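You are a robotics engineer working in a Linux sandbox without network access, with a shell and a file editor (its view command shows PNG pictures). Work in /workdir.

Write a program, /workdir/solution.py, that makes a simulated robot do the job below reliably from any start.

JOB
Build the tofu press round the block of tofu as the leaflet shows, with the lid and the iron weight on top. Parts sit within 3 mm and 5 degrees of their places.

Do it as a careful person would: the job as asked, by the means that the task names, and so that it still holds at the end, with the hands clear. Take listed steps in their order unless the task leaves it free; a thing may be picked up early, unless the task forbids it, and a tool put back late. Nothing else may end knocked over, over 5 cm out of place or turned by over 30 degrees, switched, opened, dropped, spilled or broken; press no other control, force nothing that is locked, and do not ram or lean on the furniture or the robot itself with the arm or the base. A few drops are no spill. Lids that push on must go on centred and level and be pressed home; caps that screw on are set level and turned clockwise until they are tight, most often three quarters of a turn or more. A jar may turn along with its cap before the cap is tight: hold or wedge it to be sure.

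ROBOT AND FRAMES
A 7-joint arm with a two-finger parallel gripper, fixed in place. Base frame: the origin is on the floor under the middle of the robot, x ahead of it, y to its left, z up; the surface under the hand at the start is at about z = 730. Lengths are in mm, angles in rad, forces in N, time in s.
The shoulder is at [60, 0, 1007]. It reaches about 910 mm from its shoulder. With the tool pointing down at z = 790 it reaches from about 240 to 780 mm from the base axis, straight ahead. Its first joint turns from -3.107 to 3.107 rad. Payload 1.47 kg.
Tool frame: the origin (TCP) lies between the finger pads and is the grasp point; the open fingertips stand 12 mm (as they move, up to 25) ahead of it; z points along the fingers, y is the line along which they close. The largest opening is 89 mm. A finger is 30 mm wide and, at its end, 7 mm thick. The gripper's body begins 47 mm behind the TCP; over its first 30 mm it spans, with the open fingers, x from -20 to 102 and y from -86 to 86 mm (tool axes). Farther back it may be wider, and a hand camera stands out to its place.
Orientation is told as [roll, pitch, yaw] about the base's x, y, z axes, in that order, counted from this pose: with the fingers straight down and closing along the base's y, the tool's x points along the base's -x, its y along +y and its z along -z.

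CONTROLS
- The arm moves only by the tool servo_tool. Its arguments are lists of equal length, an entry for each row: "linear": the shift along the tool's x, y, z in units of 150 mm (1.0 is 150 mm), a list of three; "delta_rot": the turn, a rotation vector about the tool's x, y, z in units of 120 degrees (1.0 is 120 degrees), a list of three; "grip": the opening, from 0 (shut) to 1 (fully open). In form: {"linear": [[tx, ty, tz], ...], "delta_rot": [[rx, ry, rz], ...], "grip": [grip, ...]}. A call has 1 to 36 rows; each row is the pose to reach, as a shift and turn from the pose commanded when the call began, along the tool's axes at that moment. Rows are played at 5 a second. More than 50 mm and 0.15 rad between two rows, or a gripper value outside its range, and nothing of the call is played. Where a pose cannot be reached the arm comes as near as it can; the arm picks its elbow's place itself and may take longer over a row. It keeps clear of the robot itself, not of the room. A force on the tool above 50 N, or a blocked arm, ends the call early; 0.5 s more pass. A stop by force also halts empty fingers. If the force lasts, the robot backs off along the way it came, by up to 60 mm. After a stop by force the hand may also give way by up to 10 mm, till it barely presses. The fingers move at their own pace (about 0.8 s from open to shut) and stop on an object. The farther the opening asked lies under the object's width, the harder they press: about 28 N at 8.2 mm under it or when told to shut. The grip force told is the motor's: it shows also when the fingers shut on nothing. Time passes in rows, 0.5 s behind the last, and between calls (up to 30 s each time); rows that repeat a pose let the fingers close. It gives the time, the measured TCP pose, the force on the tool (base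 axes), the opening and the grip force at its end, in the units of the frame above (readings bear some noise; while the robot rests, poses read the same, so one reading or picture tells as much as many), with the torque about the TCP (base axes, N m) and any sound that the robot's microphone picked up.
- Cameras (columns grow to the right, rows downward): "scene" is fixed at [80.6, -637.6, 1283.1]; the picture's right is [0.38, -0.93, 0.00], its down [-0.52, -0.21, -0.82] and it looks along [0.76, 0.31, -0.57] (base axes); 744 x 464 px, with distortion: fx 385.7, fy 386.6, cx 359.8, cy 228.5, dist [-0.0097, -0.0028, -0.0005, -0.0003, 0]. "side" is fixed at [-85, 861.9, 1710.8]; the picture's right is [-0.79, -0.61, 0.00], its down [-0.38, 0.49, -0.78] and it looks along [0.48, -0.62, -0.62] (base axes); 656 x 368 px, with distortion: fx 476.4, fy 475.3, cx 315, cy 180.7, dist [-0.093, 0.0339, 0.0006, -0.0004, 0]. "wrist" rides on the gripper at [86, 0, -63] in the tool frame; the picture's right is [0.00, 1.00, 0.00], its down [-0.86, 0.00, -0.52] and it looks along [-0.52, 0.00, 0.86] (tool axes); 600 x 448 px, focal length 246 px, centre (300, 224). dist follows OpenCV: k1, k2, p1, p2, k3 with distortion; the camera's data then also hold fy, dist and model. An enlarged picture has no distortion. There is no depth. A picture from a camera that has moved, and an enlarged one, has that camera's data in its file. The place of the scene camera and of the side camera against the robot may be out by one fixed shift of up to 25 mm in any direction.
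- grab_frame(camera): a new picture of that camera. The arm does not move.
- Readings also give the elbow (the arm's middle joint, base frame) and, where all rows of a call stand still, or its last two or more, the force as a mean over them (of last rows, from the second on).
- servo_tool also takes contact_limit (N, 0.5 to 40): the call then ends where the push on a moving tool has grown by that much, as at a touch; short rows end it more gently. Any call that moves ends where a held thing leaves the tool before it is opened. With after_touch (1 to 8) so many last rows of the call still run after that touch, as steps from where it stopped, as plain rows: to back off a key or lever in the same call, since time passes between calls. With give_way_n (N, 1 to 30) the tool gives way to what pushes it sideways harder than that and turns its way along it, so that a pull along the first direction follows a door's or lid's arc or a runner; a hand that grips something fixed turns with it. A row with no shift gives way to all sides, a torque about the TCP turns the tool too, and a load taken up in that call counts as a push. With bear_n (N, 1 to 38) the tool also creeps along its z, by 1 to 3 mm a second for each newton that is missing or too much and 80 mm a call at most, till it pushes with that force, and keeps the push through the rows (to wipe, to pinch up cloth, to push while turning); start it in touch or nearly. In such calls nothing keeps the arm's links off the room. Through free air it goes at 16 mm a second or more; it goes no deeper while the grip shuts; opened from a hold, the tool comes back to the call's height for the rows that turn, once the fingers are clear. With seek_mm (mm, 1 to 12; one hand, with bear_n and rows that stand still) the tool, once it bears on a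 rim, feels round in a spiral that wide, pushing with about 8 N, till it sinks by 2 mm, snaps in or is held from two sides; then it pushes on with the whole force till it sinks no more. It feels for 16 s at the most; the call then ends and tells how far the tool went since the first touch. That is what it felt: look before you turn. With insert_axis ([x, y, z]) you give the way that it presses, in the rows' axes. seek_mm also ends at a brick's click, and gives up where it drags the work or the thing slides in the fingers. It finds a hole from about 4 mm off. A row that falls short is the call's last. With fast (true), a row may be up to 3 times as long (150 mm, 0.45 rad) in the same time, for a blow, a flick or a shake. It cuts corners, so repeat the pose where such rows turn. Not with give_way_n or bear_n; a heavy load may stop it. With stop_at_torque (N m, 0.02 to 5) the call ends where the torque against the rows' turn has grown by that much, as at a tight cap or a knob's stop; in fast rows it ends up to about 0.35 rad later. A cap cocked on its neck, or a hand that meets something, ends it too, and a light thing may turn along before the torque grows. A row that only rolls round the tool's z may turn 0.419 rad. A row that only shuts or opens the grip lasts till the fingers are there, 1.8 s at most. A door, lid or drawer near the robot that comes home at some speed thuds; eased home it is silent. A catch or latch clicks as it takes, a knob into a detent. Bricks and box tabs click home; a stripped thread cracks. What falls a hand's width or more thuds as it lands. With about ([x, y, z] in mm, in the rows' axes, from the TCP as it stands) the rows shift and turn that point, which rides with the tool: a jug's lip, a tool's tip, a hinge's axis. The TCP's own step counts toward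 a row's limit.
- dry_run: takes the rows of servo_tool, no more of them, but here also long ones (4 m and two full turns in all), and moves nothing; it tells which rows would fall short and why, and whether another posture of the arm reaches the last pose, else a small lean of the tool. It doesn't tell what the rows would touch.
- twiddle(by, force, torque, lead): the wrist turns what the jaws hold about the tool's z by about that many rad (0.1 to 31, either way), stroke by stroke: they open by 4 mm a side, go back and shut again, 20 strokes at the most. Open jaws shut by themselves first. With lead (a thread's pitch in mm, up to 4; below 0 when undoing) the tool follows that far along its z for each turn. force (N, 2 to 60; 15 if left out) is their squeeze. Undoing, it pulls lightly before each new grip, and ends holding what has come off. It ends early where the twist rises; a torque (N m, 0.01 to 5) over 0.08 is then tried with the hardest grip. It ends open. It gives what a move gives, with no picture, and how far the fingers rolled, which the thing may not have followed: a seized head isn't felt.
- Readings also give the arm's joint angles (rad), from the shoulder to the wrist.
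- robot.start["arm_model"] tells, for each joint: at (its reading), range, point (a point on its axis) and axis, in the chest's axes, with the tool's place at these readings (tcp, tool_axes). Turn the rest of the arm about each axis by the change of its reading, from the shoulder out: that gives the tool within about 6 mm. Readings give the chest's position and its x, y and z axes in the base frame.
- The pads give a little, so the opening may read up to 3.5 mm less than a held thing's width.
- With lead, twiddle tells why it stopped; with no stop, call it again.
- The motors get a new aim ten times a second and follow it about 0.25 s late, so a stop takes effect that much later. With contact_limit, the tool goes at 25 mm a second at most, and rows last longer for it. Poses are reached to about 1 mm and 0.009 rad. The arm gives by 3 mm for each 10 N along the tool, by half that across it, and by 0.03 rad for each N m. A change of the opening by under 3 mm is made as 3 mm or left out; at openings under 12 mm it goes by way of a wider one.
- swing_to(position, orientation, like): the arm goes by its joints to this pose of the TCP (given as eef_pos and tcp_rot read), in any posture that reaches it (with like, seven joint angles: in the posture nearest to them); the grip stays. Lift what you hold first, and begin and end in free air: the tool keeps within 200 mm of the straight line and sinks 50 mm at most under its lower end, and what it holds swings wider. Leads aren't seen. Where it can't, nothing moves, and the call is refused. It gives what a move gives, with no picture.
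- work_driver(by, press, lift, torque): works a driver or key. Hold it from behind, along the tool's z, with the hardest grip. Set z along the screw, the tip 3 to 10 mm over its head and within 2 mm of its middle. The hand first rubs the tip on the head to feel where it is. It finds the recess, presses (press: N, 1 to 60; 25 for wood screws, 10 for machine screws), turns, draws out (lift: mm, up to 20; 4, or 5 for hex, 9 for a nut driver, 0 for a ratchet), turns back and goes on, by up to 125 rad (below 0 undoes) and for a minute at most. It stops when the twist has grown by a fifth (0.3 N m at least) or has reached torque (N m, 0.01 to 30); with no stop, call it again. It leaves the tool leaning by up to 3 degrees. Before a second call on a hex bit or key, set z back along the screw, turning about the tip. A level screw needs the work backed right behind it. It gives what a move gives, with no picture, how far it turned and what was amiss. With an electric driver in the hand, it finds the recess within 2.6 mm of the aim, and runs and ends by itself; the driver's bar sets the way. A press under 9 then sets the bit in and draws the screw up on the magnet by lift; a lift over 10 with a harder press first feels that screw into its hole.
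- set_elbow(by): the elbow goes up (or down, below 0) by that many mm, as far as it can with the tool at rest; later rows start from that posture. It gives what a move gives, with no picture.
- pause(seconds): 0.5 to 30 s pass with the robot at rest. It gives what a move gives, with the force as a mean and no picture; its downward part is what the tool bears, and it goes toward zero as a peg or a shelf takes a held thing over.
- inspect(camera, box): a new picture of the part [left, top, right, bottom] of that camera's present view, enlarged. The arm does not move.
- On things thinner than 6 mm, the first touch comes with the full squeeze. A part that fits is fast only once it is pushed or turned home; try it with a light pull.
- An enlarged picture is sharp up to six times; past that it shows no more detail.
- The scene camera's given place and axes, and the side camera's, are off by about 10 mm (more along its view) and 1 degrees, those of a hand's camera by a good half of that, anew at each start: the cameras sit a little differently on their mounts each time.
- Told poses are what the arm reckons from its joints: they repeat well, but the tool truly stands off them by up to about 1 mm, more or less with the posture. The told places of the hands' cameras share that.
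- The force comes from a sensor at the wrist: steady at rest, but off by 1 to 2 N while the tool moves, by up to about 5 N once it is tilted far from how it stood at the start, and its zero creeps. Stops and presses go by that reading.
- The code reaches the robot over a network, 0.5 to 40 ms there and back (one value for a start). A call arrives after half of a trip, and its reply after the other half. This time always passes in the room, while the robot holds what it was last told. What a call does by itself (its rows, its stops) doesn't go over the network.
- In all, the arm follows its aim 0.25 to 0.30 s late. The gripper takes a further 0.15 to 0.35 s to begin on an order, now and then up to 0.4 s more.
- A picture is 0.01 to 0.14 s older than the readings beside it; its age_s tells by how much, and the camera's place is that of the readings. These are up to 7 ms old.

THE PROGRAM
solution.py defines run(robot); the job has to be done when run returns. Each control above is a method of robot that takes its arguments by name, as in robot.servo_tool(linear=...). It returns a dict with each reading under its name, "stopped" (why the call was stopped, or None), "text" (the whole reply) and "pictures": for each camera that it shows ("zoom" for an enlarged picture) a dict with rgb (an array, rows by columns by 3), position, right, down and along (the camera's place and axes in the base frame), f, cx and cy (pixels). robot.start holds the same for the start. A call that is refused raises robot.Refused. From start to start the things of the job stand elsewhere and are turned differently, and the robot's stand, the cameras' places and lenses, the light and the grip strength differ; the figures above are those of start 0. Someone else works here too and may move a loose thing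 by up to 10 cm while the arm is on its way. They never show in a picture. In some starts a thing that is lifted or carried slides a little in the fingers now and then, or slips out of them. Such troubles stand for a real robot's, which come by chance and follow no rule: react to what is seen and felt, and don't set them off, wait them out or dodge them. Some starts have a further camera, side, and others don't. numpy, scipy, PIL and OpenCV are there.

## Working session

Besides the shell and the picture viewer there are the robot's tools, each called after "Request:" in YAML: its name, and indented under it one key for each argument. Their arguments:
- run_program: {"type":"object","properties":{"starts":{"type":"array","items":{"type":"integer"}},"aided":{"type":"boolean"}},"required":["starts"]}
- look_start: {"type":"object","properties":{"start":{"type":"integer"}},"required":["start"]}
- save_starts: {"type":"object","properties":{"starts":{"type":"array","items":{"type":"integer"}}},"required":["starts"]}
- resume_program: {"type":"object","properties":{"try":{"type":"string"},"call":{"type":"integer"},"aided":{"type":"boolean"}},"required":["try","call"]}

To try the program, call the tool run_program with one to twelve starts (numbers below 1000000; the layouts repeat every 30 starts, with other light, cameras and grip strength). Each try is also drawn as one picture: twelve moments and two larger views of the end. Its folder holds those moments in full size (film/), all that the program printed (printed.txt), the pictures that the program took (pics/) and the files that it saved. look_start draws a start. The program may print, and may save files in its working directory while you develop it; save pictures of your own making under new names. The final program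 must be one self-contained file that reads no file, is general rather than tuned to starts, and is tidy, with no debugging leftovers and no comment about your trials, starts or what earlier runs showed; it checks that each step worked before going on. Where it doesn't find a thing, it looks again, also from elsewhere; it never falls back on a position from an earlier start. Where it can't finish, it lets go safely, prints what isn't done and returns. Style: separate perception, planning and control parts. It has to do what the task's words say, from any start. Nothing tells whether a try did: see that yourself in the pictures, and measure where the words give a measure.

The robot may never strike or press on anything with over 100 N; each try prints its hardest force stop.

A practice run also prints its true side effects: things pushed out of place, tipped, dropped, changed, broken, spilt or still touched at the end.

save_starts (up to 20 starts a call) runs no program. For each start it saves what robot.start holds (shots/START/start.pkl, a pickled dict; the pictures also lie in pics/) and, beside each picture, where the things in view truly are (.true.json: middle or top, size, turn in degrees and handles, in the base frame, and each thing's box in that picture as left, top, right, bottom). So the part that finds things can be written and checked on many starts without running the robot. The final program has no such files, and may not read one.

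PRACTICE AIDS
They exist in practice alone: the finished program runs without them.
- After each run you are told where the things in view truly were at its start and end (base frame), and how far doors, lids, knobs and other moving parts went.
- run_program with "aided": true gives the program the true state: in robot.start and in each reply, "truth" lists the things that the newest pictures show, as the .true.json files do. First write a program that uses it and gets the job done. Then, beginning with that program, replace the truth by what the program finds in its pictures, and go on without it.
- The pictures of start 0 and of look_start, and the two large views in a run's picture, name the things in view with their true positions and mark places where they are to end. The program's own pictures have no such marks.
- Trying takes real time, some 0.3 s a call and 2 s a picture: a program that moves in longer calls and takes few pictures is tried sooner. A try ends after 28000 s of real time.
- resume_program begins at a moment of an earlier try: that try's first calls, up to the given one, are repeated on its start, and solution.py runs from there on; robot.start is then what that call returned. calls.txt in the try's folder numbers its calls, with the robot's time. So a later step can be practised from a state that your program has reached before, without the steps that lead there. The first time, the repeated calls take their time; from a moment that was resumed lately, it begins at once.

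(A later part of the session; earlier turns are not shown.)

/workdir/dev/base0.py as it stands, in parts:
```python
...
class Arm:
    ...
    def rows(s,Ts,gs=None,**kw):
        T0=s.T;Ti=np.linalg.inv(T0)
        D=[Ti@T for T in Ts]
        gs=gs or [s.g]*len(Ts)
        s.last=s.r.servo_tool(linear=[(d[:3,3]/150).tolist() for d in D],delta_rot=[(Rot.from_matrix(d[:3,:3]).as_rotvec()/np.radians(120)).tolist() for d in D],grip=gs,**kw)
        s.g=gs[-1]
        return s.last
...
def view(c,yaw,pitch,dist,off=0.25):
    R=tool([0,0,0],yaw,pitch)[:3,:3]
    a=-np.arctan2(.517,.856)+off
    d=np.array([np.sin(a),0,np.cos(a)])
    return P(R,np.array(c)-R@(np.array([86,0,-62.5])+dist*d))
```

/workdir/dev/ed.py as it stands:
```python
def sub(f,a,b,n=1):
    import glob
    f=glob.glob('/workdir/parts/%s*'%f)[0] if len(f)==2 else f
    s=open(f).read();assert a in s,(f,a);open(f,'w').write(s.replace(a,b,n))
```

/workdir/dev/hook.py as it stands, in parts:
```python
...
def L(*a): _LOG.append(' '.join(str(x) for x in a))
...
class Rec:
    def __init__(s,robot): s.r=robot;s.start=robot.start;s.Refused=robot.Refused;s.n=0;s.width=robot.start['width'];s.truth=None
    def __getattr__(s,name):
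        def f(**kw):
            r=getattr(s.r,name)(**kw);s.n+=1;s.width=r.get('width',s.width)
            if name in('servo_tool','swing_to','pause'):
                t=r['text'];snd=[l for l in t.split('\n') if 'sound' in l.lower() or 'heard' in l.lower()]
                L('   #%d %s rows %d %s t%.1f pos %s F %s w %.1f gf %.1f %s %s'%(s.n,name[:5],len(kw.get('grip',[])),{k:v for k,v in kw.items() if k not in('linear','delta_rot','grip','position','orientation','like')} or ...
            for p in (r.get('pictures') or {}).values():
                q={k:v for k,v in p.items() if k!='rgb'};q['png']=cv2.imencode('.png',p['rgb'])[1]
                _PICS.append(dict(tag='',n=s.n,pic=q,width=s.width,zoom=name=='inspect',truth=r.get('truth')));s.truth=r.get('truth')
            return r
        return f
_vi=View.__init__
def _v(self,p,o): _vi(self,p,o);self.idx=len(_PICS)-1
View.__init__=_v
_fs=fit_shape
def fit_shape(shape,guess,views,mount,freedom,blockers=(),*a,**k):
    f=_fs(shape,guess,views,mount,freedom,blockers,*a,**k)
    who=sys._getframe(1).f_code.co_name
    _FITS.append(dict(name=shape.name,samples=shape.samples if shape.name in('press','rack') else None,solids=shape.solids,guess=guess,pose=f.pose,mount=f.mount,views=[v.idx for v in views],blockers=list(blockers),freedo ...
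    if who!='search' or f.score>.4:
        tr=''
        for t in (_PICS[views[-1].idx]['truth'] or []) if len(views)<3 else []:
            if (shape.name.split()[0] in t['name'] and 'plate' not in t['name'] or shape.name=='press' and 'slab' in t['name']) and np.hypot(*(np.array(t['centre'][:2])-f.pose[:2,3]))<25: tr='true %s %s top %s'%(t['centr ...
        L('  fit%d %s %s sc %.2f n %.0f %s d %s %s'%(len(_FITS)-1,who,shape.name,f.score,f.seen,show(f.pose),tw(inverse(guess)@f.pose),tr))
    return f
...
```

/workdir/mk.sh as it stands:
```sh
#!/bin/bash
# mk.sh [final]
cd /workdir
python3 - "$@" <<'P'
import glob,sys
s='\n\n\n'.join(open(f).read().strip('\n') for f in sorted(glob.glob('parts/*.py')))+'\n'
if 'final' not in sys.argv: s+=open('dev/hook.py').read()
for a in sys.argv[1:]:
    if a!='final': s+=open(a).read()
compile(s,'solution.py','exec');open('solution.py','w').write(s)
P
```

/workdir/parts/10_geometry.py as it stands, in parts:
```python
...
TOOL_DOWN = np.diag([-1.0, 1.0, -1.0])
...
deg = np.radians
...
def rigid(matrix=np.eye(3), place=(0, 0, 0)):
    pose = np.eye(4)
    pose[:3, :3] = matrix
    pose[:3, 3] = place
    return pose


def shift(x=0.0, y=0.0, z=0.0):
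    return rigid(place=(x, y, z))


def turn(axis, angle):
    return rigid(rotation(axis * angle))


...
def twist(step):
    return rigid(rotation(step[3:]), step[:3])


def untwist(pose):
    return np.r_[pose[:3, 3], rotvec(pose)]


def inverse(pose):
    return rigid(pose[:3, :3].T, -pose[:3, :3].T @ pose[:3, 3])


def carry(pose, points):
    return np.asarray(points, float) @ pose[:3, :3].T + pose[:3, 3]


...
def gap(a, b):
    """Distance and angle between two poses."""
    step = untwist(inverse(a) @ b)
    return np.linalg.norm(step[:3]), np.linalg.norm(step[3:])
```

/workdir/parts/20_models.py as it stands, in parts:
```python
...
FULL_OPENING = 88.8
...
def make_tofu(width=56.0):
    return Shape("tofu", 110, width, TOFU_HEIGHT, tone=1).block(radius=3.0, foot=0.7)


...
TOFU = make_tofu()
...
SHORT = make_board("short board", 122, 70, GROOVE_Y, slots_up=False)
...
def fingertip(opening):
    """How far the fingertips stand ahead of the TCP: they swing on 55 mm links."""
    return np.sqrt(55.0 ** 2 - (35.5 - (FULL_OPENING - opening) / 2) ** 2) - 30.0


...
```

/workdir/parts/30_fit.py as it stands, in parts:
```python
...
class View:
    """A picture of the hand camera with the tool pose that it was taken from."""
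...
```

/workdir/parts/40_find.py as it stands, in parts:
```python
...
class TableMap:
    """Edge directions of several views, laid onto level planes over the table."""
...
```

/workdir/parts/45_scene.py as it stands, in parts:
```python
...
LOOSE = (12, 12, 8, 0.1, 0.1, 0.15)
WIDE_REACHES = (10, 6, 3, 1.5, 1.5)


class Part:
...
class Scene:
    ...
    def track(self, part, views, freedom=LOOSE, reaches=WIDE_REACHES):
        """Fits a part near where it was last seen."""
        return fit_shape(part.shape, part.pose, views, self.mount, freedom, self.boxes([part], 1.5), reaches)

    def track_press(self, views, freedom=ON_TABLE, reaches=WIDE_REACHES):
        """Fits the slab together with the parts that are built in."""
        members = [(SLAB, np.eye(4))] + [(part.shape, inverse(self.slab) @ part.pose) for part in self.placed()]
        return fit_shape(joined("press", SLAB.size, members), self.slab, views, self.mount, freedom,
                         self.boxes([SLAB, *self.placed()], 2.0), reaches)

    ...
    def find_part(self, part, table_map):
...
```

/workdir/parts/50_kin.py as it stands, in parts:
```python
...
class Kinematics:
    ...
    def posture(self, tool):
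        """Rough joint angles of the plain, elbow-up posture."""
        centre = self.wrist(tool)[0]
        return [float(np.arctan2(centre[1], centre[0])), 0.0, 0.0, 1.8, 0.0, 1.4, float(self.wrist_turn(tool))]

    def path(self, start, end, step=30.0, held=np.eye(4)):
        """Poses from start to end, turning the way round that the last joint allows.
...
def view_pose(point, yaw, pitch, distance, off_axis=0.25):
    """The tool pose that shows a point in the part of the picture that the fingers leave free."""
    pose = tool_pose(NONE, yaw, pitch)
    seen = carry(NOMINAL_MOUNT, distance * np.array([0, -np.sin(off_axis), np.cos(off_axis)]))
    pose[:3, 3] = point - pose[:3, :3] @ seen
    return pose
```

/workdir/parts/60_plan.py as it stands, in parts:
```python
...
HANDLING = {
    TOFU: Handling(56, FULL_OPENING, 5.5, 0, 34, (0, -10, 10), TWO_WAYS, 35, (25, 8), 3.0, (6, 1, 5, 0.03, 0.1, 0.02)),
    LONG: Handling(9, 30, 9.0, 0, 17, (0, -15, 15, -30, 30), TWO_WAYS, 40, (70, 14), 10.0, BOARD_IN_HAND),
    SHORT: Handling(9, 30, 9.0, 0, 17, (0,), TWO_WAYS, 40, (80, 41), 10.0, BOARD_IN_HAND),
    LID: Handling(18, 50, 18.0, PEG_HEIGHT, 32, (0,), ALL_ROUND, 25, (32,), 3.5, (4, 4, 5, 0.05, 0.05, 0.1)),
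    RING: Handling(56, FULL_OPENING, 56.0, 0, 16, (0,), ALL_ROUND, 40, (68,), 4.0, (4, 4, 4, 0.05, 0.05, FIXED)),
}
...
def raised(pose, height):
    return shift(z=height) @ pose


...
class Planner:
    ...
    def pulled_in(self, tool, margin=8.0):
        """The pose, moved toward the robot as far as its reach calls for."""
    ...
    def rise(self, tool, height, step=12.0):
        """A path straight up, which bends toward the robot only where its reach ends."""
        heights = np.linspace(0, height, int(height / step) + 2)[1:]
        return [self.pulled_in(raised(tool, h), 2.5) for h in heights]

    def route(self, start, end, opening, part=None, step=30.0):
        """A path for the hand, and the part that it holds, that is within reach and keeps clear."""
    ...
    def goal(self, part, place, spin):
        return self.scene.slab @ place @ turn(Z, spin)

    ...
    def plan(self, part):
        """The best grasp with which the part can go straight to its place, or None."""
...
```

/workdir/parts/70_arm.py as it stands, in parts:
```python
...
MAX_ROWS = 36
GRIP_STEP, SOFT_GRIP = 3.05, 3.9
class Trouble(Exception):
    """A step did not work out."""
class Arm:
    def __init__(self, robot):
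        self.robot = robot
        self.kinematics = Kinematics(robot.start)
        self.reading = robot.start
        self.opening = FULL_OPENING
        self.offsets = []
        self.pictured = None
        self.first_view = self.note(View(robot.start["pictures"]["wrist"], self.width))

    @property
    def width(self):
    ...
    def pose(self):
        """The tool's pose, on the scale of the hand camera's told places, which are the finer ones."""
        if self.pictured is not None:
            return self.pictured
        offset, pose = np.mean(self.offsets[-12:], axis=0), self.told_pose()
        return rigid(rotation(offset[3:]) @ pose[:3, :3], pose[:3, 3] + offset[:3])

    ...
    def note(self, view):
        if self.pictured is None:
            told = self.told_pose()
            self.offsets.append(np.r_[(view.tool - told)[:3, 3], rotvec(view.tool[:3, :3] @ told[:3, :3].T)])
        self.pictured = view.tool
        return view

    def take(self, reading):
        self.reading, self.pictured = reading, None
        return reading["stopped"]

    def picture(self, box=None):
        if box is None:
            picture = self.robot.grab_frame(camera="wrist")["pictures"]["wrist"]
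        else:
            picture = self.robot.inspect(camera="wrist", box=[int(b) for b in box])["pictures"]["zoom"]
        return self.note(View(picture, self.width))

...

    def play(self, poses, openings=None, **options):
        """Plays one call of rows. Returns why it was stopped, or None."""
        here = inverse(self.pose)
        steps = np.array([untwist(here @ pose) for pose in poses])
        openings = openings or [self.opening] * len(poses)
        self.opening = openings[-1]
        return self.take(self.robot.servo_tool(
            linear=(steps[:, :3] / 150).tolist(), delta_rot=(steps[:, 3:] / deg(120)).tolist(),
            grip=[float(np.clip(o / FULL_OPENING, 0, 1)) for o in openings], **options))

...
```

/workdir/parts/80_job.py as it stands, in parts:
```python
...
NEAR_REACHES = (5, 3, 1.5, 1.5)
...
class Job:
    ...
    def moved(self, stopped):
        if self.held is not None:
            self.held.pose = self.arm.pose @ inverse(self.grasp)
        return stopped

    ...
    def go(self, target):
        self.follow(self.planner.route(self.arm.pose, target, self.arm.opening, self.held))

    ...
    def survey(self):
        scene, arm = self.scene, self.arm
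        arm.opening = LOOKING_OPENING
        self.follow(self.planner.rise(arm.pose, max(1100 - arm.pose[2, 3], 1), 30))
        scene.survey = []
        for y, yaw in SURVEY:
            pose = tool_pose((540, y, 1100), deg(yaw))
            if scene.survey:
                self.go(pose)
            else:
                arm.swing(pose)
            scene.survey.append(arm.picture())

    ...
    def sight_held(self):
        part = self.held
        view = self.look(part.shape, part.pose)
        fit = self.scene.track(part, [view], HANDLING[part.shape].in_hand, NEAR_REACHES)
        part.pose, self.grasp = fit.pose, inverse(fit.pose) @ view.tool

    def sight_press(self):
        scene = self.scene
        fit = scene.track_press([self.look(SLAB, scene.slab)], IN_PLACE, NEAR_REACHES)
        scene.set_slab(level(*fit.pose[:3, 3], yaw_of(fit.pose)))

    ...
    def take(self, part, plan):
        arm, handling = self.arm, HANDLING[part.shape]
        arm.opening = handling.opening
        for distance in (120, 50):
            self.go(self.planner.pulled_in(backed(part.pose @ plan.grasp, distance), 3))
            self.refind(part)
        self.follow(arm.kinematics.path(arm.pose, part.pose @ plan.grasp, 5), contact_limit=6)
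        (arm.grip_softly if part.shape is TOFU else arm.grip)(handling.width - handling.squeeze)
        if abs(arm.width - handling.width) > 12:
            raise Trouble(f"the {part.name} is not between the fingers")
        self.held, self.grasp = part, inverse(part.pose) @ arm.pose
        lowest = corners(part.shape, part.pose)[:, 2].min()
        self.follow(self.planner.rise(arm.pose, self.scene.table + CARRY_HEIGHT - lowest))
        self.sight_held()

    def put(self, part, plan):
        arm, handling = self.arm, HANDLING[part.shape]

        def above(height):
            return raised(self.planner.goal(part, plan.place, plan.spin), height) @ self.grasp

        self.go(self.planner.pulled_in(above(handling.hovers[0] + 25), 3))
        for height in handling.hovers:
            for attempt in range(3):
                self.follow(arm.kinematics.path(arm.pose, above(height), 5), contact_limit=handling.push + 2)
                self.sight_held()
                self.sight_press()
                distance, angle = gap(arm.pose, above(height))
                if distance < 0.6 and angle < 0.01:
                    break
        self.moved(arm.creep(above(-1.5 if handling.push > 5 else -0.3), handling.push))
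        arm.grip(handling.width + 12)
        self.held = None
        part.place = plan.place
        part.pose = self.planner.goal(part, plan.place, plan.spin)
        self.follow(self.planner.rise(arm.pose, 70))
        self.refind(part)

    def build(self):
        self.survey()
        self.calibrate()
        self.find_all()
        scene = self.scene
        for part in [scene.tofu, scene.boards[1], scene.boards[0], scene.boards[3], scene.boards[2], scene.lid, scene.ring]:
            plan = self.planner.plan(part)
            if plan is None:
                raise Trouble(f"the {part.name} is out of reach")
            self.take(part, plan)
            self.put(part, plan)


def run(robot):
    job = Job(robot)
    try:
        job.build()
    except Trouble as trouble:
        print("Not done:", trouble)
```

```bash
cd /workdir && python3 - <<'E'
exec(open('dev/ed.py').read())
sub('70','''        self.first_view = self.note(View(robot.start["pictures"]["wrist"], self.width))
''','''        self.first_view = self.note(View(robot.start["pictures"]["wrist"], self.width))
        self.aim = self.pose
''')
s=open('parts/70_arm.py').read()
a=s.index('    def take(self');b=s.index('    def picture(self')
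s=s[:a]+'''    def take(self, reading, aim):
        """Keeps track of the commanded pose, from which the rows of the next call count."""
        self.reading, self.pictured = reading, None
        distance, angle = gap(aim, self.pose)
        if reading["stopped"] or distance > 3.5 or angle > 0.02:
            self.aim = self.pose
        elif gap(aim, self.aim)[0] > 10:
            self.aim = aim @ twist(0.25 * untwist(inverse(aim) @ self.pose))
        else:
            self.aim = aim
        return reading["stopped"]

'''+s[b:]
a=s.index('    def play(self')
s=s[:a]+'''    def play(self, poses, **options):
        """Plays one call of rows. Returns why it was stopped, or None."""
        steps = np.array([untwist(inverse(self.aim) @ pose) for pose in poses])
        reading = self.robot.servo_tool(
            linear=(steps[:, :3] / 150).tolist(), delta_rot=(steps[:, 3:] / deg(120)).tolist(),
            grip=[float(np.clip(self.opening / FULL_OPENING, 0, 1))] * len(poses), **options)
        return self.take(reading, poses[-1])

    def follow(self, poses, **options):
        """Plays a path in as few calls as the limits of a call allow."""
        while poses:
            count = 1
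            while count < min(len(poses), MAX_ROWS) and gap(self.aim, poses[count])[1] < 2.8:
                count += 1
            stopped = self.play(poses[:count], **options)
            if stopped:
                return stopped
            poses = poses[count:]
        return None

    def lower(self, sideways, depth, limit, step=0.8):
        """Goes to a place just beside, then slowly straight down until a touch. The tool does not turn."""
        top = rigid(self.aim[:3, :3], self.pose[:3, 3] + sideways)
        count = int(np.clip(depth / step, 3, MAX_ROWS - 1))
        return self.play([raised(top, -depth * i / count) for i in range(count + 1)], contact_limit=limit)

    def swing(self, target):
        angles = Rotation.from_matrix(target[:3, :3] @ TOOL_DOWN).as_euler("xyz")
        reading = self.robot.swing_to(position=target[:3, 3].tolist(), orientation=angles.tolist(),
                                      like=self.kinematics.posture(target))
        return self.take(reading, target)

    def grip(self, opening):
        self.opening = opening
        return self.play([self.aim] * 2)

    def grip_softly(self, opening):
        """Shuts step by step until a soft thing is held, well below the force that dents it."""
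        for step in range(3):
            self.grip(opening - GRIP_STEP * step)
            if self.reading["grasp_force"] >= SOFT_GRIP:
                break
'''
open('parts/70_arm.py','w').write(s)

sub('45','''    def track_press(''','''    def track_held(self, part, view, freedom):
        """Fits a part in the fingers, also where it has slid or swung. Tofu is as narrow as the grip."""
        shape = make_tofu(view.opening) if part.shape is TOFU else part.shape
        pads = view.tool @ shift(z=fingertip(view.opening) - 10)
        best = None
        for sink, swing in SLIPS:
            guess = raised(pads @ turn(Y, deg(swing)) @ inverse(pads) @ part.pose, -sink)
            fit = fit_shape(shape, guess, [view], self.mount, freedom, (), (6, 3, 1.5, 1.5))
            if best is None or fit.score > best.score + 0.02:
                best = fit
            if best.score > 0.85:
                break
        return best

    def track_press(''')
sub('45','WIDE_REACHES = (10, 6, 3, 1.5, 1.5)\n','WIDE_REACHES = (10, 6, 3, 1.5, 1.5)\nSLIPS = [(sink, swing) for swing in (0, -7, 7) for sink in (0, 4, 9)]\n')

s=open('parts/80_job.py').read()
s=s.replace('self.planner.route(self.arm.pose','self.planner.route(self.arm.aim').replace('self.planner.rise(arm.pose','self.planner.rise(arm.aim').replace('arm.kinematics.path(arm.pose','arm.kinematics.path(arm.aim')
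s=s.replace('fit = self.scene.track(part, [view], HANDLING[part.shape].in_hand, NEAR_REACHES)','fit = self.scene.track_held(part, view, HANDLING[part.shape].in_hand)')
a=s.index('    def put(');b=s.index('        arm.grip(handling.width + 12)')
s=s[:a]+'''    def put(self, part, plan):
        arm, handling = self.arm, HANDLING[part.shape]
        foot = -Z * (35 if part.shape is SHORT else part.shape.size[2])

        def above(height):
            return raised(self.planner.goal(part, plan.place, plan.spin), height)

        self.go(self.planner.pulled_in(above(handling.hovers[0] + 25) @ self.grasp, 3))
        for height in handling.hovers:
            for attempt in range(3):
                self.follow(arm.kinematics.path(arm.aim, above(height) @ self.grasp, 4), contact_limit=4.0)
                self.sight_held()
                self.sight_press()
                distance, angle = gap(part.pose, above(height))
                if distance < 2.0 and angle < 0.01:
                    break
        miss = carry(above(0), foot) - carry(part.pose, foot)
        self.moved(arm.lower(miss * (1, 1, 0), 2.5 - miss[2], handling.push))
'''+s[b:]
open('parts/80_job.py','w').write(s)
sub('60',"35, (25, 8), 3.0,","35, (12,), 2.0,")
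sub('60',"25, (32,), 3.5,","25, (32,), 2.0,")
sub('60',"40, (68,), 4.0,","40, (68,), 3.0,")
sub('dev/hook.py',"    if who!='search' or f.score>.4:","    if who=='track_held' and getattr(_fs,'last',0)==views[0].idx and f.score<=_fs.best+.02: return f\n    _fs.last=views[0].idx;_fs.best=f.score\n    if who!='search' or f.score>.4:")
E
./mk.sh
```

```text
(no output)
```

Request:
run_program:
  starts: [0]
  aided: true

```text
start 0: the program ran to its end; ended at 124 s after 69 calls; force stops 0; side effects: none; picture: runs/014_start0/film.png
truly, at the start (base frame, mm): grooved stone slab middle [660.0, 30.0, 743.0], turned 66.0 degrees; firm tofu block middle [387.0, 31.0, 754.0], turned -17.0 degrees; long mould board middle [658.0, 294.0, 777.0], turned -121.0 degrees; short mould board middle [569.0, 347.0, 773.0], turned -121.0 degrees; long mould board middle [703.0, 268.0, 777.0], turned -121.0 degrees; short mould board middle [613.0, 320.0, 773.0], turned -121.0 degrees; pressing lid middle [682.0, -251.0, 765.0], turned -84.0 degrees; iron ring weight middle [601.0, -315.0, 745.0], turned 179.0 degrees; blue tofu plate middle [555.0, -190.0, 734.0], turned -90.0 degrees
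truly, at the end (base frame, mm): grooved stone slab middle [660.0, 30.0, 743.0], turned 66.0 degrees; firm tofu block middle [660.0, 30.0, 780.0], turned 66.0 degrees; long mould board middle [693.0, 16.0, 787.0], turned -114.0 degrees; short mould board middle [568.0, 347.0, 773.0], turned -121.0 degrees; long mould board middle [702.0, 267.0, 777.0], turned -121.0 degrees; short mould board middle [613.0, 321.0, 773.0], turned -121.0 degrees; pressing lid middle [682.0, -251.0, 765.0], turned -84.0 degrees; iron ring weight middle [601.0, -315.0, 745.0], turned 179.0 degrees; board holder middle [636.0, 307.0, 740.0], turned -121.0 degrees; leaflet middle [926.0, -17.0, 863.0], turned -90.0 degrees
Not done: a move was stopped: stopped in row 6: the held thing left the tool; the commanded pose is now the measured one
! Trouble in take a move was stopped: stopped in row 6: the held thing left the tool; the commanded pose is no
```

```bash
cd /workdir && ./lg 014_start0
```

```text
> take tofu grasp (0.00 0.00 -12.42 | 0.00 0.00 0.00)
   #24 r20  t57.5 pos [385.8  23.3 885.4] F [ 0.1  0.1 -0.2] w 88.7 gf 0.2   err (-0.26 -0.49 -0.71 | -0.15 0.09 0.03)
  fit43 track tofu sc 0.92 n 79 [385.79 31.97 776.15] yaw 163.27 tilt 0.54 d (1.48 -1.23 -1.15 | 3.81 1.18 0.14) true [387.0, 31.0, 754.0] -17.0 top 778.0
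   #26 r5  t59.2 pos [385.3  32.2 813.7] F [-0.2 -0.1 -0.2] w 88.7 gf 0.0   err (-0.23 -0.46 0.16 | -0.05 -0.30 -0.10)
  fit44 track tofu sc 0.86 n 92 [386.05 31.23 776.34] yaw 163.37 tilt 0.30 d (-0.45 0.63 0.18 | -0.04 -0.83 0.10) true [387.0, 31.0, 754.0] -17.0 top 778.0
   #28 r12 cl6 t62.2 pos [386.1  30.7 764.8] F [ 0.   0.  -0.1] w 88.7 gf 0.0   err (0.22 0.06 -0.73 | 0.13 0.25 0.11)
   #29 r2  t64.6 pos [385.4  31.1 763.8] F [ 0.  -0.1 -0.3] w 60.4 gf 1.0 stopped in row 2: the held thing left the tool  err (-0.62 -0.14 0.45 | -0.30 -0.21 -0.04)
   #30 r2  t65.5 pos [386.2  31.  764.3] F [ 0.7 -0.2  1.7] w 48.8 gf 4.8   err (0.79 -0.13 -0.51 | 0.12 -0.00 0.11)
   #31 r10  t68.1 pos [385.1  31.3 884.1] F [-0.1  0.2 -3.2] w 48.8 gf 4.9   err (-0.35 -0.10 -0.65 | 0.11 -0.00 -0.00)
  fit45 track_held tofu sc 0.73 n 69 [385.34 31.59 896.47] yaw 163.38 tilt 0.23 d (-0.36 -0.16 0.33 | -0.08 0.52 -0.09) true [386.0, 31.0, 874.0] -17.0 top 898.0
> put tofu grasp (0.00 0.00 -12.42 | 0.00 0.00 0.00)
   #33 r16  t71.9 pos [659.6  29.8 827.5] F [ 0.4  0.3 -3.5] w 48.8 gf 4.7   err (0.08 0.27 0.95 | 0.09 0.25 0.07)
   #34 r9 cl4.0 t74.3 pos [659.4  29.8 803.6] F [ 0.1  0.1 -3.3] w 48.8 gf 4.5   err (-0.02 0.09 -0.15 | 0.03 0.25 0.07)
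  fit54 track_held tofu sc 0.96 n 68 [659.62 31.07 808.36] yaw -113.82 tilt 0.18 d (-0.74 -0.25 -7.49 | 0.14 -0.10 0.06) true [660.0, 31.0, 786.0] 66.0 top 810.0
  fit55 track_press press sc 0.87 n 50 [659.13 30.25 755.60] yaw 66.22 tilt 0.13 d (-0.24 0.27 -0.09 | -0.03 0.13 0.03) true [660.0, 30.0, 743.0] 66.0 top 756.0
   #37 r4 cl4.0 t75.8 pos [659.1  29.4 810.9] F [ 0.3  0.  -3.3] w 48.8 gf 4.3   err (0.12 0.19 -0.03 | 0.19 -0.17 0.03)
  fit56 track_held tofu sc 0.99 n 68 [659.51 30.23 815.74] yaw -113.78 tilt 0.23 d (0.00 0.15 0.11 | 0.14 -0.05 0.02) true [660.0, 30.0, 793.0] 66.0 top 817.0
  fit57 track_press press sc 0.86 n 50 [659.29 30.00 755.67] yaw 66.22 tilt 0.14 d (-0.17 -0.25 0.07 | -0.01 0.14 -0.00) true [660.0, 30.0, 743.0] 66.0 top 756.0
   #40 r19 cl2.0 t80.2 pos [659.2  29.5 798.4] F [-0.1  0.1 -3. ] w 48.8 gf 4.5 TOUCH19  err (0.06 0.06 -1.99 | 0.19 -0.18 0.03)
   #41 r2  t81.6 pos [659.2  29.5 798.5] F [-0.1  0.1  0.1] w 67.7 gf 0.1   err (-0.00 -0.00 -0.10 | 0.00 0.00 0.00)
   #42 r6  t83.3 pos [658.7  29.7 868.1] F [-0.2  0.1 -0.6] w 67.7 gf 0.1   err (-0.02 -0.54 0.30 | -0.11 0.11 0.00)
  fit58 track tofu sc 0.99 n 81 [659.43 30.05 802.57] yaw -113.75 tilt 0.25 d (-0.11 0.11 -1.10 | -0.18 0.18 0.03) true [660.0, 30.0, 780.0] 66.0 top 804.0
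> take long board grasp (0.00 0.00 7.82 | 0.00 0.00 0.00)
   #44 r12  t86.7 pos [657.  294.6 943. ] F [ 0.2  0.2 -0.4] w 29.6 gf 0.2   err (-0.57 -0.75 -0.08 | -0.25 -0.03 0.04)
  fit59 track long board sc 0.93 n 123 [657.62 294.30 816.27] yaw -120.45 tilt 1.47 d (0.99 0.11 1.31 | 0.18 1.46 0.04) true [658.0, 294.0, 777.0] -121.0 top 816.0
   #46 r5  t88.3 pos [656.4 292.8 873.6] F [0.1 0.  0. ] w 29.6 gf 0.0   err (0.00 -0.29 0.61 | 0.04 -0.01 0.08)
  fit60 track long board sc 0.91 n 127 [657.17 295.01 815.27] yaw -120.47 tilt 0.93 d (-0.36 -0.76 -1.01 | -0.92 -0.89 -0.02) true [658.0, 294.0, 777.0] -121.0 top 816.0
   #48 r13 cl6 t91.5 pos [657.1 294.4 823.1] F [-0.1  0.  -0.1] w 29.6 gf 0.1   err (-0.03 -0.06 0.13 | -0.32 0.20 0.18)
   #49 r2  t93.0 pos [657.3 294.2 822.7] F [ 0.1 -0.3 -0.1] w 8.8 gf 27.6   err (-0.09 0.23 0.49 | -0.01 -0.25 0.14)
   #50 r10  t95.6 pos [656.3 294.8 933.7] F [-0.2  0.2 -0.9] w 8.8 gf 27.2   err (-0.09 -0.93 0.83 | 0.05 -0.25 0.02)
  fit61 track_held long board sc 0.82 n 85 [655.87 294.79 925.52] yaw -120.42 tilt 0.64 d (0.87 0.18 -0.74 | 0.16 -0.54 -0.08) true [656.0, 295.0, 888.0] -121.0 top 927.0
> put long board grasp (0.00 0.00 7.82 | 0.00 0.00 0.00)
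   #52 r12  t98.9 pos [693.7  14.9 928.9] F [-0.4 -0.1 -0.7] w 8.8 gf 27.4   err (0.14 0.77 -0.12 | -0.17 -0.06 -0.15)
   #53 r9 cl4.0 t101.3 pos [693.5  15.1 903.9] F [-0.1  0.  -0.9] w 8.8 gf 28.2   err (0.24 0.50 -0.12 | -0.11 -0.06 -0.26)
  fit70 track_held long board sc 0.93 n 85 [693.18 15.55 895.53] yaw -113.53 tilt 0.21 d (-0.21 -0.18 -0.26 | 0.09 0.12 -0.02) true [694.0, 15.0, 858.0] -114.0 top 897.0
  fit71 track_press press sc 0.86 n 123 [659.44 30.40 755.70] yaw 66.17 tilt 0.15 d (0.43 0.03 0.02 | 0.14 -0.03 -0.06) true [660.0, 30.0, 743.0] 66.0 top 756.0
   #56 r16 cl4.0 t105.1 pos [693.4  14.9 847.9] F [-0.2 -0.1 -0.8] w 8.8 gf 28.1   err (-0.45 0.49 0.12 | -0.19 0.01 -0.31)
  fit72 track_held long board sc 0.94 n 85 [692.84 14.95 839.83] yaw -113.52 tilt 0.22 d (0.19 -0.22 0.26 | 0.03 0.04 0.01) true [694.0, 15.0, 802.0] -114.0 top 841.0
  fit73 track_press press sc 0.84 n 116 [659.25 29.96 755.93] yaw 66.21 tilt 0.10 d (-0.48 -0.01 0.23 | 0.07 0.07 0.04) true [660.0, 30.0, 743.0] 66.0 top 756.0
   #59 r21 cl10.0 t110.0 pos [692.4  15.6 832.7] F [-0.9 -0.7  1.7] w 8.8 gf 28.0   err (0.32 -0.39 -1.03 | -0.20 0.13 -0.23)
   #60 r2  t111.4 pos [692.8  15.7 831.7] F [-0.2  0.2 -0.3] w 20.7 gf 0.1   err (0.49 0.04 0.23 | -0.15 0.10 0.29)
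   #61 r6  t113.1 pos [692.6  15.3 901.7] F [-0.2  0.1 -0.5] w 21.2 gf 0.1   err (0.04 0.02 0.22 | -0.15 0.10 0.29)
  fit74 track long board sc 0.92 n 119 [693.07 15.52 825.04] yaw -113.93 tilt 0.80 d (-0.43 0.27 -0.89 | -0.58 0.55 -0.13) true [693.0, 16.0, 787.0] -114.0 top 826.0
> take long board grasp (0.00 0.00 7.82 | 0.00 0.00 0.00)
   #63 r11  t116.2 pos [701.2 267.  943.7] F [-0.1 -0.1 -0.3] w 29.9 gf 0.1   err (-0.34 0.49 -0.79 | 0.31 0.09 0.15)
  fit75 track long board sc 0.90 n 123 [702.82 266.83 814.52] yaw -120.46 tilt 0.56 d (1.73 1.00 -0.45 | -0.37 0.42 0.04) true [703.0, 268.0, 777.0] -121.0 top 816.0
   #65 r5  t117.8 pos [703.2 265.2 872.6] F [ 0.1  0.1 -0.1] w 29.9 gf 0.1   err (-0.32 0.54 -0.15 | -0.06 -0.33 0.20)
  fit76 track long board sc 0.91 n 120 [702.87 267.93 816.80] yaw -120.53 tilt 1.53 d (-0.99 -0.53 2.27 | -0.51 0.83 -0.06) true [703.0, 268.0, 777.0] -121.0 top 816.0
   #67 r12 cl6 t121.0 pos [703.5 267.2 824.7] F [-0.1 -0.1 -0.2] w 29.9 gf 0.0   err (0.35 0.55 0.03 | 0.06 -0.29 0.13)
   #68 r2  t122.7 pos [703.5 267.7 824.7] F [ 0.   0.1 -0.1] w 8.8 gf 28.0   err (0.69 0.16 0.04 | 0.04 -0.22 0.09)
   #69 r10  t124.2 pos [703.5 267.8 885.8] F [-0.5 -0.5 -0.4] w 0.0 gf 22.3 stopped in row 6: the held thing left the tool  err (-0.24 0.89 49.71 | -0.07 0.01 0.09)
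! Trouble in take a move was stopped: stopped in row 6: the held thing left the tool
real 106.16273236274719
```

```bash
cd /workdir && python3 - <<'E'
exec(open('dev/ed.py').read())
sub('70','''            self.grip(opening - GRIP_STEP * step)
''','''            if self.grip(opening - GRIP_STEP * step):
                self.grip(self.opening)
''')
s=open('parts/80_job.py').read()
a=s.index('        for part in [scene.tofu, scene.boards[1]');b=s.index('def run(')
s=s[:a]+'''        for part in [scene.tofu, scene.boards[1], scene.boards[0], scene.boards[3], scene.boards[2], scene.lid, scene.ring]:
            for attempt in range(3):
                plan = self.planner.plan(part)
                if plan is None:
                    raise Trouble(f"the {part.name} is out of reach")
                before = part.pose
                try:
                    self.take(part, plan)
                    self.put(part, plan)
                    break
                except Trouble:
                    if self.held is not None and self.arm.width > 3:
                        raise
                    self.held = None
                    part.pose = before
                    self.follow(self.planner.rise(self.arm.aim, 40))
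                    self.arm.grip(14)
                    views = []
                    for yaw in (90, 180, 270):
                        self.go(self.planner.pulled_in(view_pose(part.pose[:3, 3], deg(yaw), 0, 330)))
                        views.append(self.arm.picture())
                    if part in scene.boards:
                        fit = scene.track(part, views)
                        if fit.score < 0.5:
                            raise
                        part.pose = fit.pose
                    elif not scene.find_part(part, TableMap(views, scene.mount)):
                        raise
            else:
                raise Trouble("tries")


'''+s[b:]
open('parts/80_job.py','w').write(s)
sub('dev/hook.py',"s.truth=r.get('truth')\n","""s.truth=r.get('truth')
            if name in('grab_frame','inspect'):
                for t in r.get('truth') or []:
                    k=s.known.setdefault(t['name'],[])
                    if k and min(np.linalg.norm(np.array(t['centre'])-c) for c in k)>6: L('   TRUTH',t['name'],t['centre'],t.get('yaw'),'tilt',t.get('tilt'))
                    k.append(t['centre'])
""")
sub('dev/hook.py',"s.truth=None\n","s.truth=None;s.known={}\n")
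E
./mk.sh
```

```text
(no output)
```

Request:
run_program:
  starts: [0,1,2,4]
  aided: true

```text
start 0: the program ran to its end; ended at 48 s after 23 calls; force stops 0; side effects: none; picture: runs/015_start0/film.png
truly, at the start (base frame, mm): grooved stone slab middle [660.0, 30.0, 743.0], turned 66.0 degrees; firm tofu block middle [387.0, 31.0, 754.0], turned -17.0 degrees; long mould board middle [658.0, 294.0, 777.0], turned -121.0 degrees; short mould board middle [569.0, 347.0, 773.0], turned -121.0 degrees; long mould board middle [703.0, 268.0, 777.0], turned -121.0 degrees; short mould board middle [613.0, 320.0, 773.0], turned -121.0 degrees; pressing lid middle [682.0, -251.0, 765.0], turned -84.0 degrees; iron ring weight middle [601.0, -315.0, 745.0], turned 179.0 degrees; blue tofu plate middle [555.0, -190.0, 734.0], turned -90.0 degrees
truly, at the end (base frame, mm): grooved stone slab middle [660.0, 30.0, 743.0], turned 66.0 degrees; firm tofu block middle [387.0, 31.0, 754.0], turned -17.0 degrees; long mould board middle [658.0, 294.0, 777.0], turned -121.0 degrees; short mould board middle [569.0, 347.0, 773.0], turned -121.0 degrees; long mould board middle [703.0, 268.0, 777.0], turned -121.0 degrees; short mould board middle [613.0, 320.0, 773.0], turned -121.0 degrees; pressing lid middle [682.0, -251.0, 765.0], turned -84.0 degrees; iron ring weight middle [601.0, -315.0, 745.0], turned 179.0 degrees; blue tofu plate middle [555.0, -190.0, 734.0], turned -90.0 degrees; leaflet middle [926.0, -17.0, 863.0], turned -90.0 degrees; board holder middle [636.0, 307.0, 740.0], turned -121.0 degrees
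Not done: the lid was not found
! Trouble in find_all the lid was not found

start 1: the program ran to its end; ended at 74 s after 33 calls; force stops 0; side effects: none; picture: runs/015_start1/film.png
truly, at the start (base frame, mm): grooved stone slab middle [467.0, 138.0, 743.0], turned -108.0 degrees; firm tofu block middle [441.0, -81.0, 762.0], turned 147.0 degrees; long mould board middle [535.0, 436.0, 777.0], turned -61.0 degrees; short mould board middle [443.0, 386.0, 773.0], turned -61.0 degrees; long mould board middle [580.0, 461.0, 777.0], turned -61.0 degrees; short mould board middle [489.0, 411.0, 773.0], turned -61.0 degrees; pressing lid middle [751.0, -153.0, 765.0], turned 135.0 degrees; iron ring weight middle [657.0, 183.0, 745.0], turned -49.0 degrees; blue tofu plate middle [498.0, -111.0, 734.0], turned -87.0 degrees
truly, at the end (base frame, mm): grooved stone slab middle [467.0, 138.0, 743.0], turned -108.0 degrees; firm tofu block middle [439.0, -81.0, 762.0], turned 146.0 degrees; long mould board middle [535.0, 436.0, 777.0], turned -61.0 degrees; short mould board middle [443.0, 386.0, 773.0], turned -61.0 degrees; long mould board middle [580.0, 461.0, 777.0], turned -61.0 degrees; short mould board middle [489.0, 411.0, 773.0], turned -61.0 degrees; pressing lid middle [751.0, -153.0, 765.0], turned 135.0 degrees; iron ring weight middle [657.0, 183.0, 745.0], turned -49.0 degrees; blue tofu plate middle [499.0, -111.0, 734.0], turned -87.0 degrees
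Not done: a move was stopped: stopped in row 5: the held thing left the tool; the commanded pose is now the measured one
! Trouble in take a move was stopped: stopped in row 5: the held thing left the tool; the commanded pose is no

start 2: the program ran to its end; ended at 281 s after 157 calls; force stops 0; side effects: none; picture: runs/015_start2/film.png
truly, at the start (base frame, mm): grooved stone slab middle [513.0, 75.0, 743.0], turned -27.0 degrees; firm tofu block middle [410.0, -113.0, 763.0], turned 116.0 degrees; long mould board middle [617.0, 339.0, 777.0], turned -93.0 degrees; short mould board middle [514.0, 345.0, 773.0], turned -93.0 degrees; long mould board middle [669.0, 336.0, 777.0], turned -93.0 degrees; short mould board middle [566.0, 342.0, 773.0], turned -93.0 degrees; pressing lid middle [748.0, -180.0, 765.0], turned 85.0 degrees; iron ring weight middle [716.0, 55.0, 745.0], turned -75.0 degrees; board holder middle [592.0, 341.0, 740.0], turned -93.0 degrees
truly, at the end (base frame, mm): grooved stone slab middle [513.0, 75.0, 743.0], turned -27.0 degrees; firm tofu block middle [512.0, 76.0, 780.0], turned 153.0 degrees; long mould board middle [529.0, 108.0, 787.0], turned 153.0 degrees; short mould board middle [569.0, 47.0, 791.0], turned -117.0 degrees; long mould board middle [496.0, 43.0, 787.0], turned 153.0 degrees; short mould board middle [457.0, 104.0, 791.0], turned -117.0 degrees; pressing lid middle [513.0, 75.0, 839.0], turned 153.0 degrees; iron ring weight middle [512.0, 75.0, 831.0], turned -12.0 degrees; blue tofu plate middle [454.0, -154.0, 734.0], turned -98.0 degrees; board holder middle [600.0, 340.0, 740.0], turned -94.0 degrees; leaflet middle [923.0, 55.0, 863.0], turned -96.0 degrees

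start 4: the program ran to its end; ended at 270 s after 151 calls; force stops 0; side effects: none; picture: runs/015_start4/film.png
truly, at the start (base frame, mm): grooved stone slab middle [580.0, 90.0, 743.0], turned -90.0 degrees; firm tofu block middle [377.0, -43.0, 754.0], turned -30.0 degrees; long mould board middle [561.0, 328.0, 777.0], turned -76.0 degrees; short mould board middle [460.0, 303.0, 773.0], turned -76.0 degrees; long mould board middle [612.0, 341.0, 777.0], turned -76.0 degrees; short mould board middle [511.0, 316.0, 773.0], turned -76.0 degrees; pressing lid middle [742.0, 116.0, 765.0], turned -62.0 degrees; iron ring weight middle [737.0, -301.0, 745.0], turned 43.0 degrees; board holder middle [536.0, 322.0, 740.0], turned -76.0 degrees
truly, at the end (base frame, mm): grooved stone slab middle [580.0, 90.0, 743.0], turned -90.0 degrees; firm tofu block middle [580.0, 91.0, 780.0], turned 90.0 degrees; long mould board middle [617.0, 90.0, 787.0], turned -90.0 degrees; short mould board middle [581.0, 153.0, 791.0], turned 180.0 degrees; long mould board middle [544.0, 91.0, 787.0], turned -90.0 degrees; short mould board middle [581.0, 28.0, 791.0], turned 180.0 degrees; pressing lid middle [580.0, 90.0, 839.0], turned -91.0 degrees; iron ring weight middle [580.0, 90.0, 831.0], turned 55.0 degrees; blue tofu plate middle [555.0, -140.0, 734.0], turned -90.0 degrees; board holder middle [537.0, 322.0, 740.0], turned -76.0 degrees; leaflet middle [919.0, 11.0, 863.0], turned -91.0 degrees
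```

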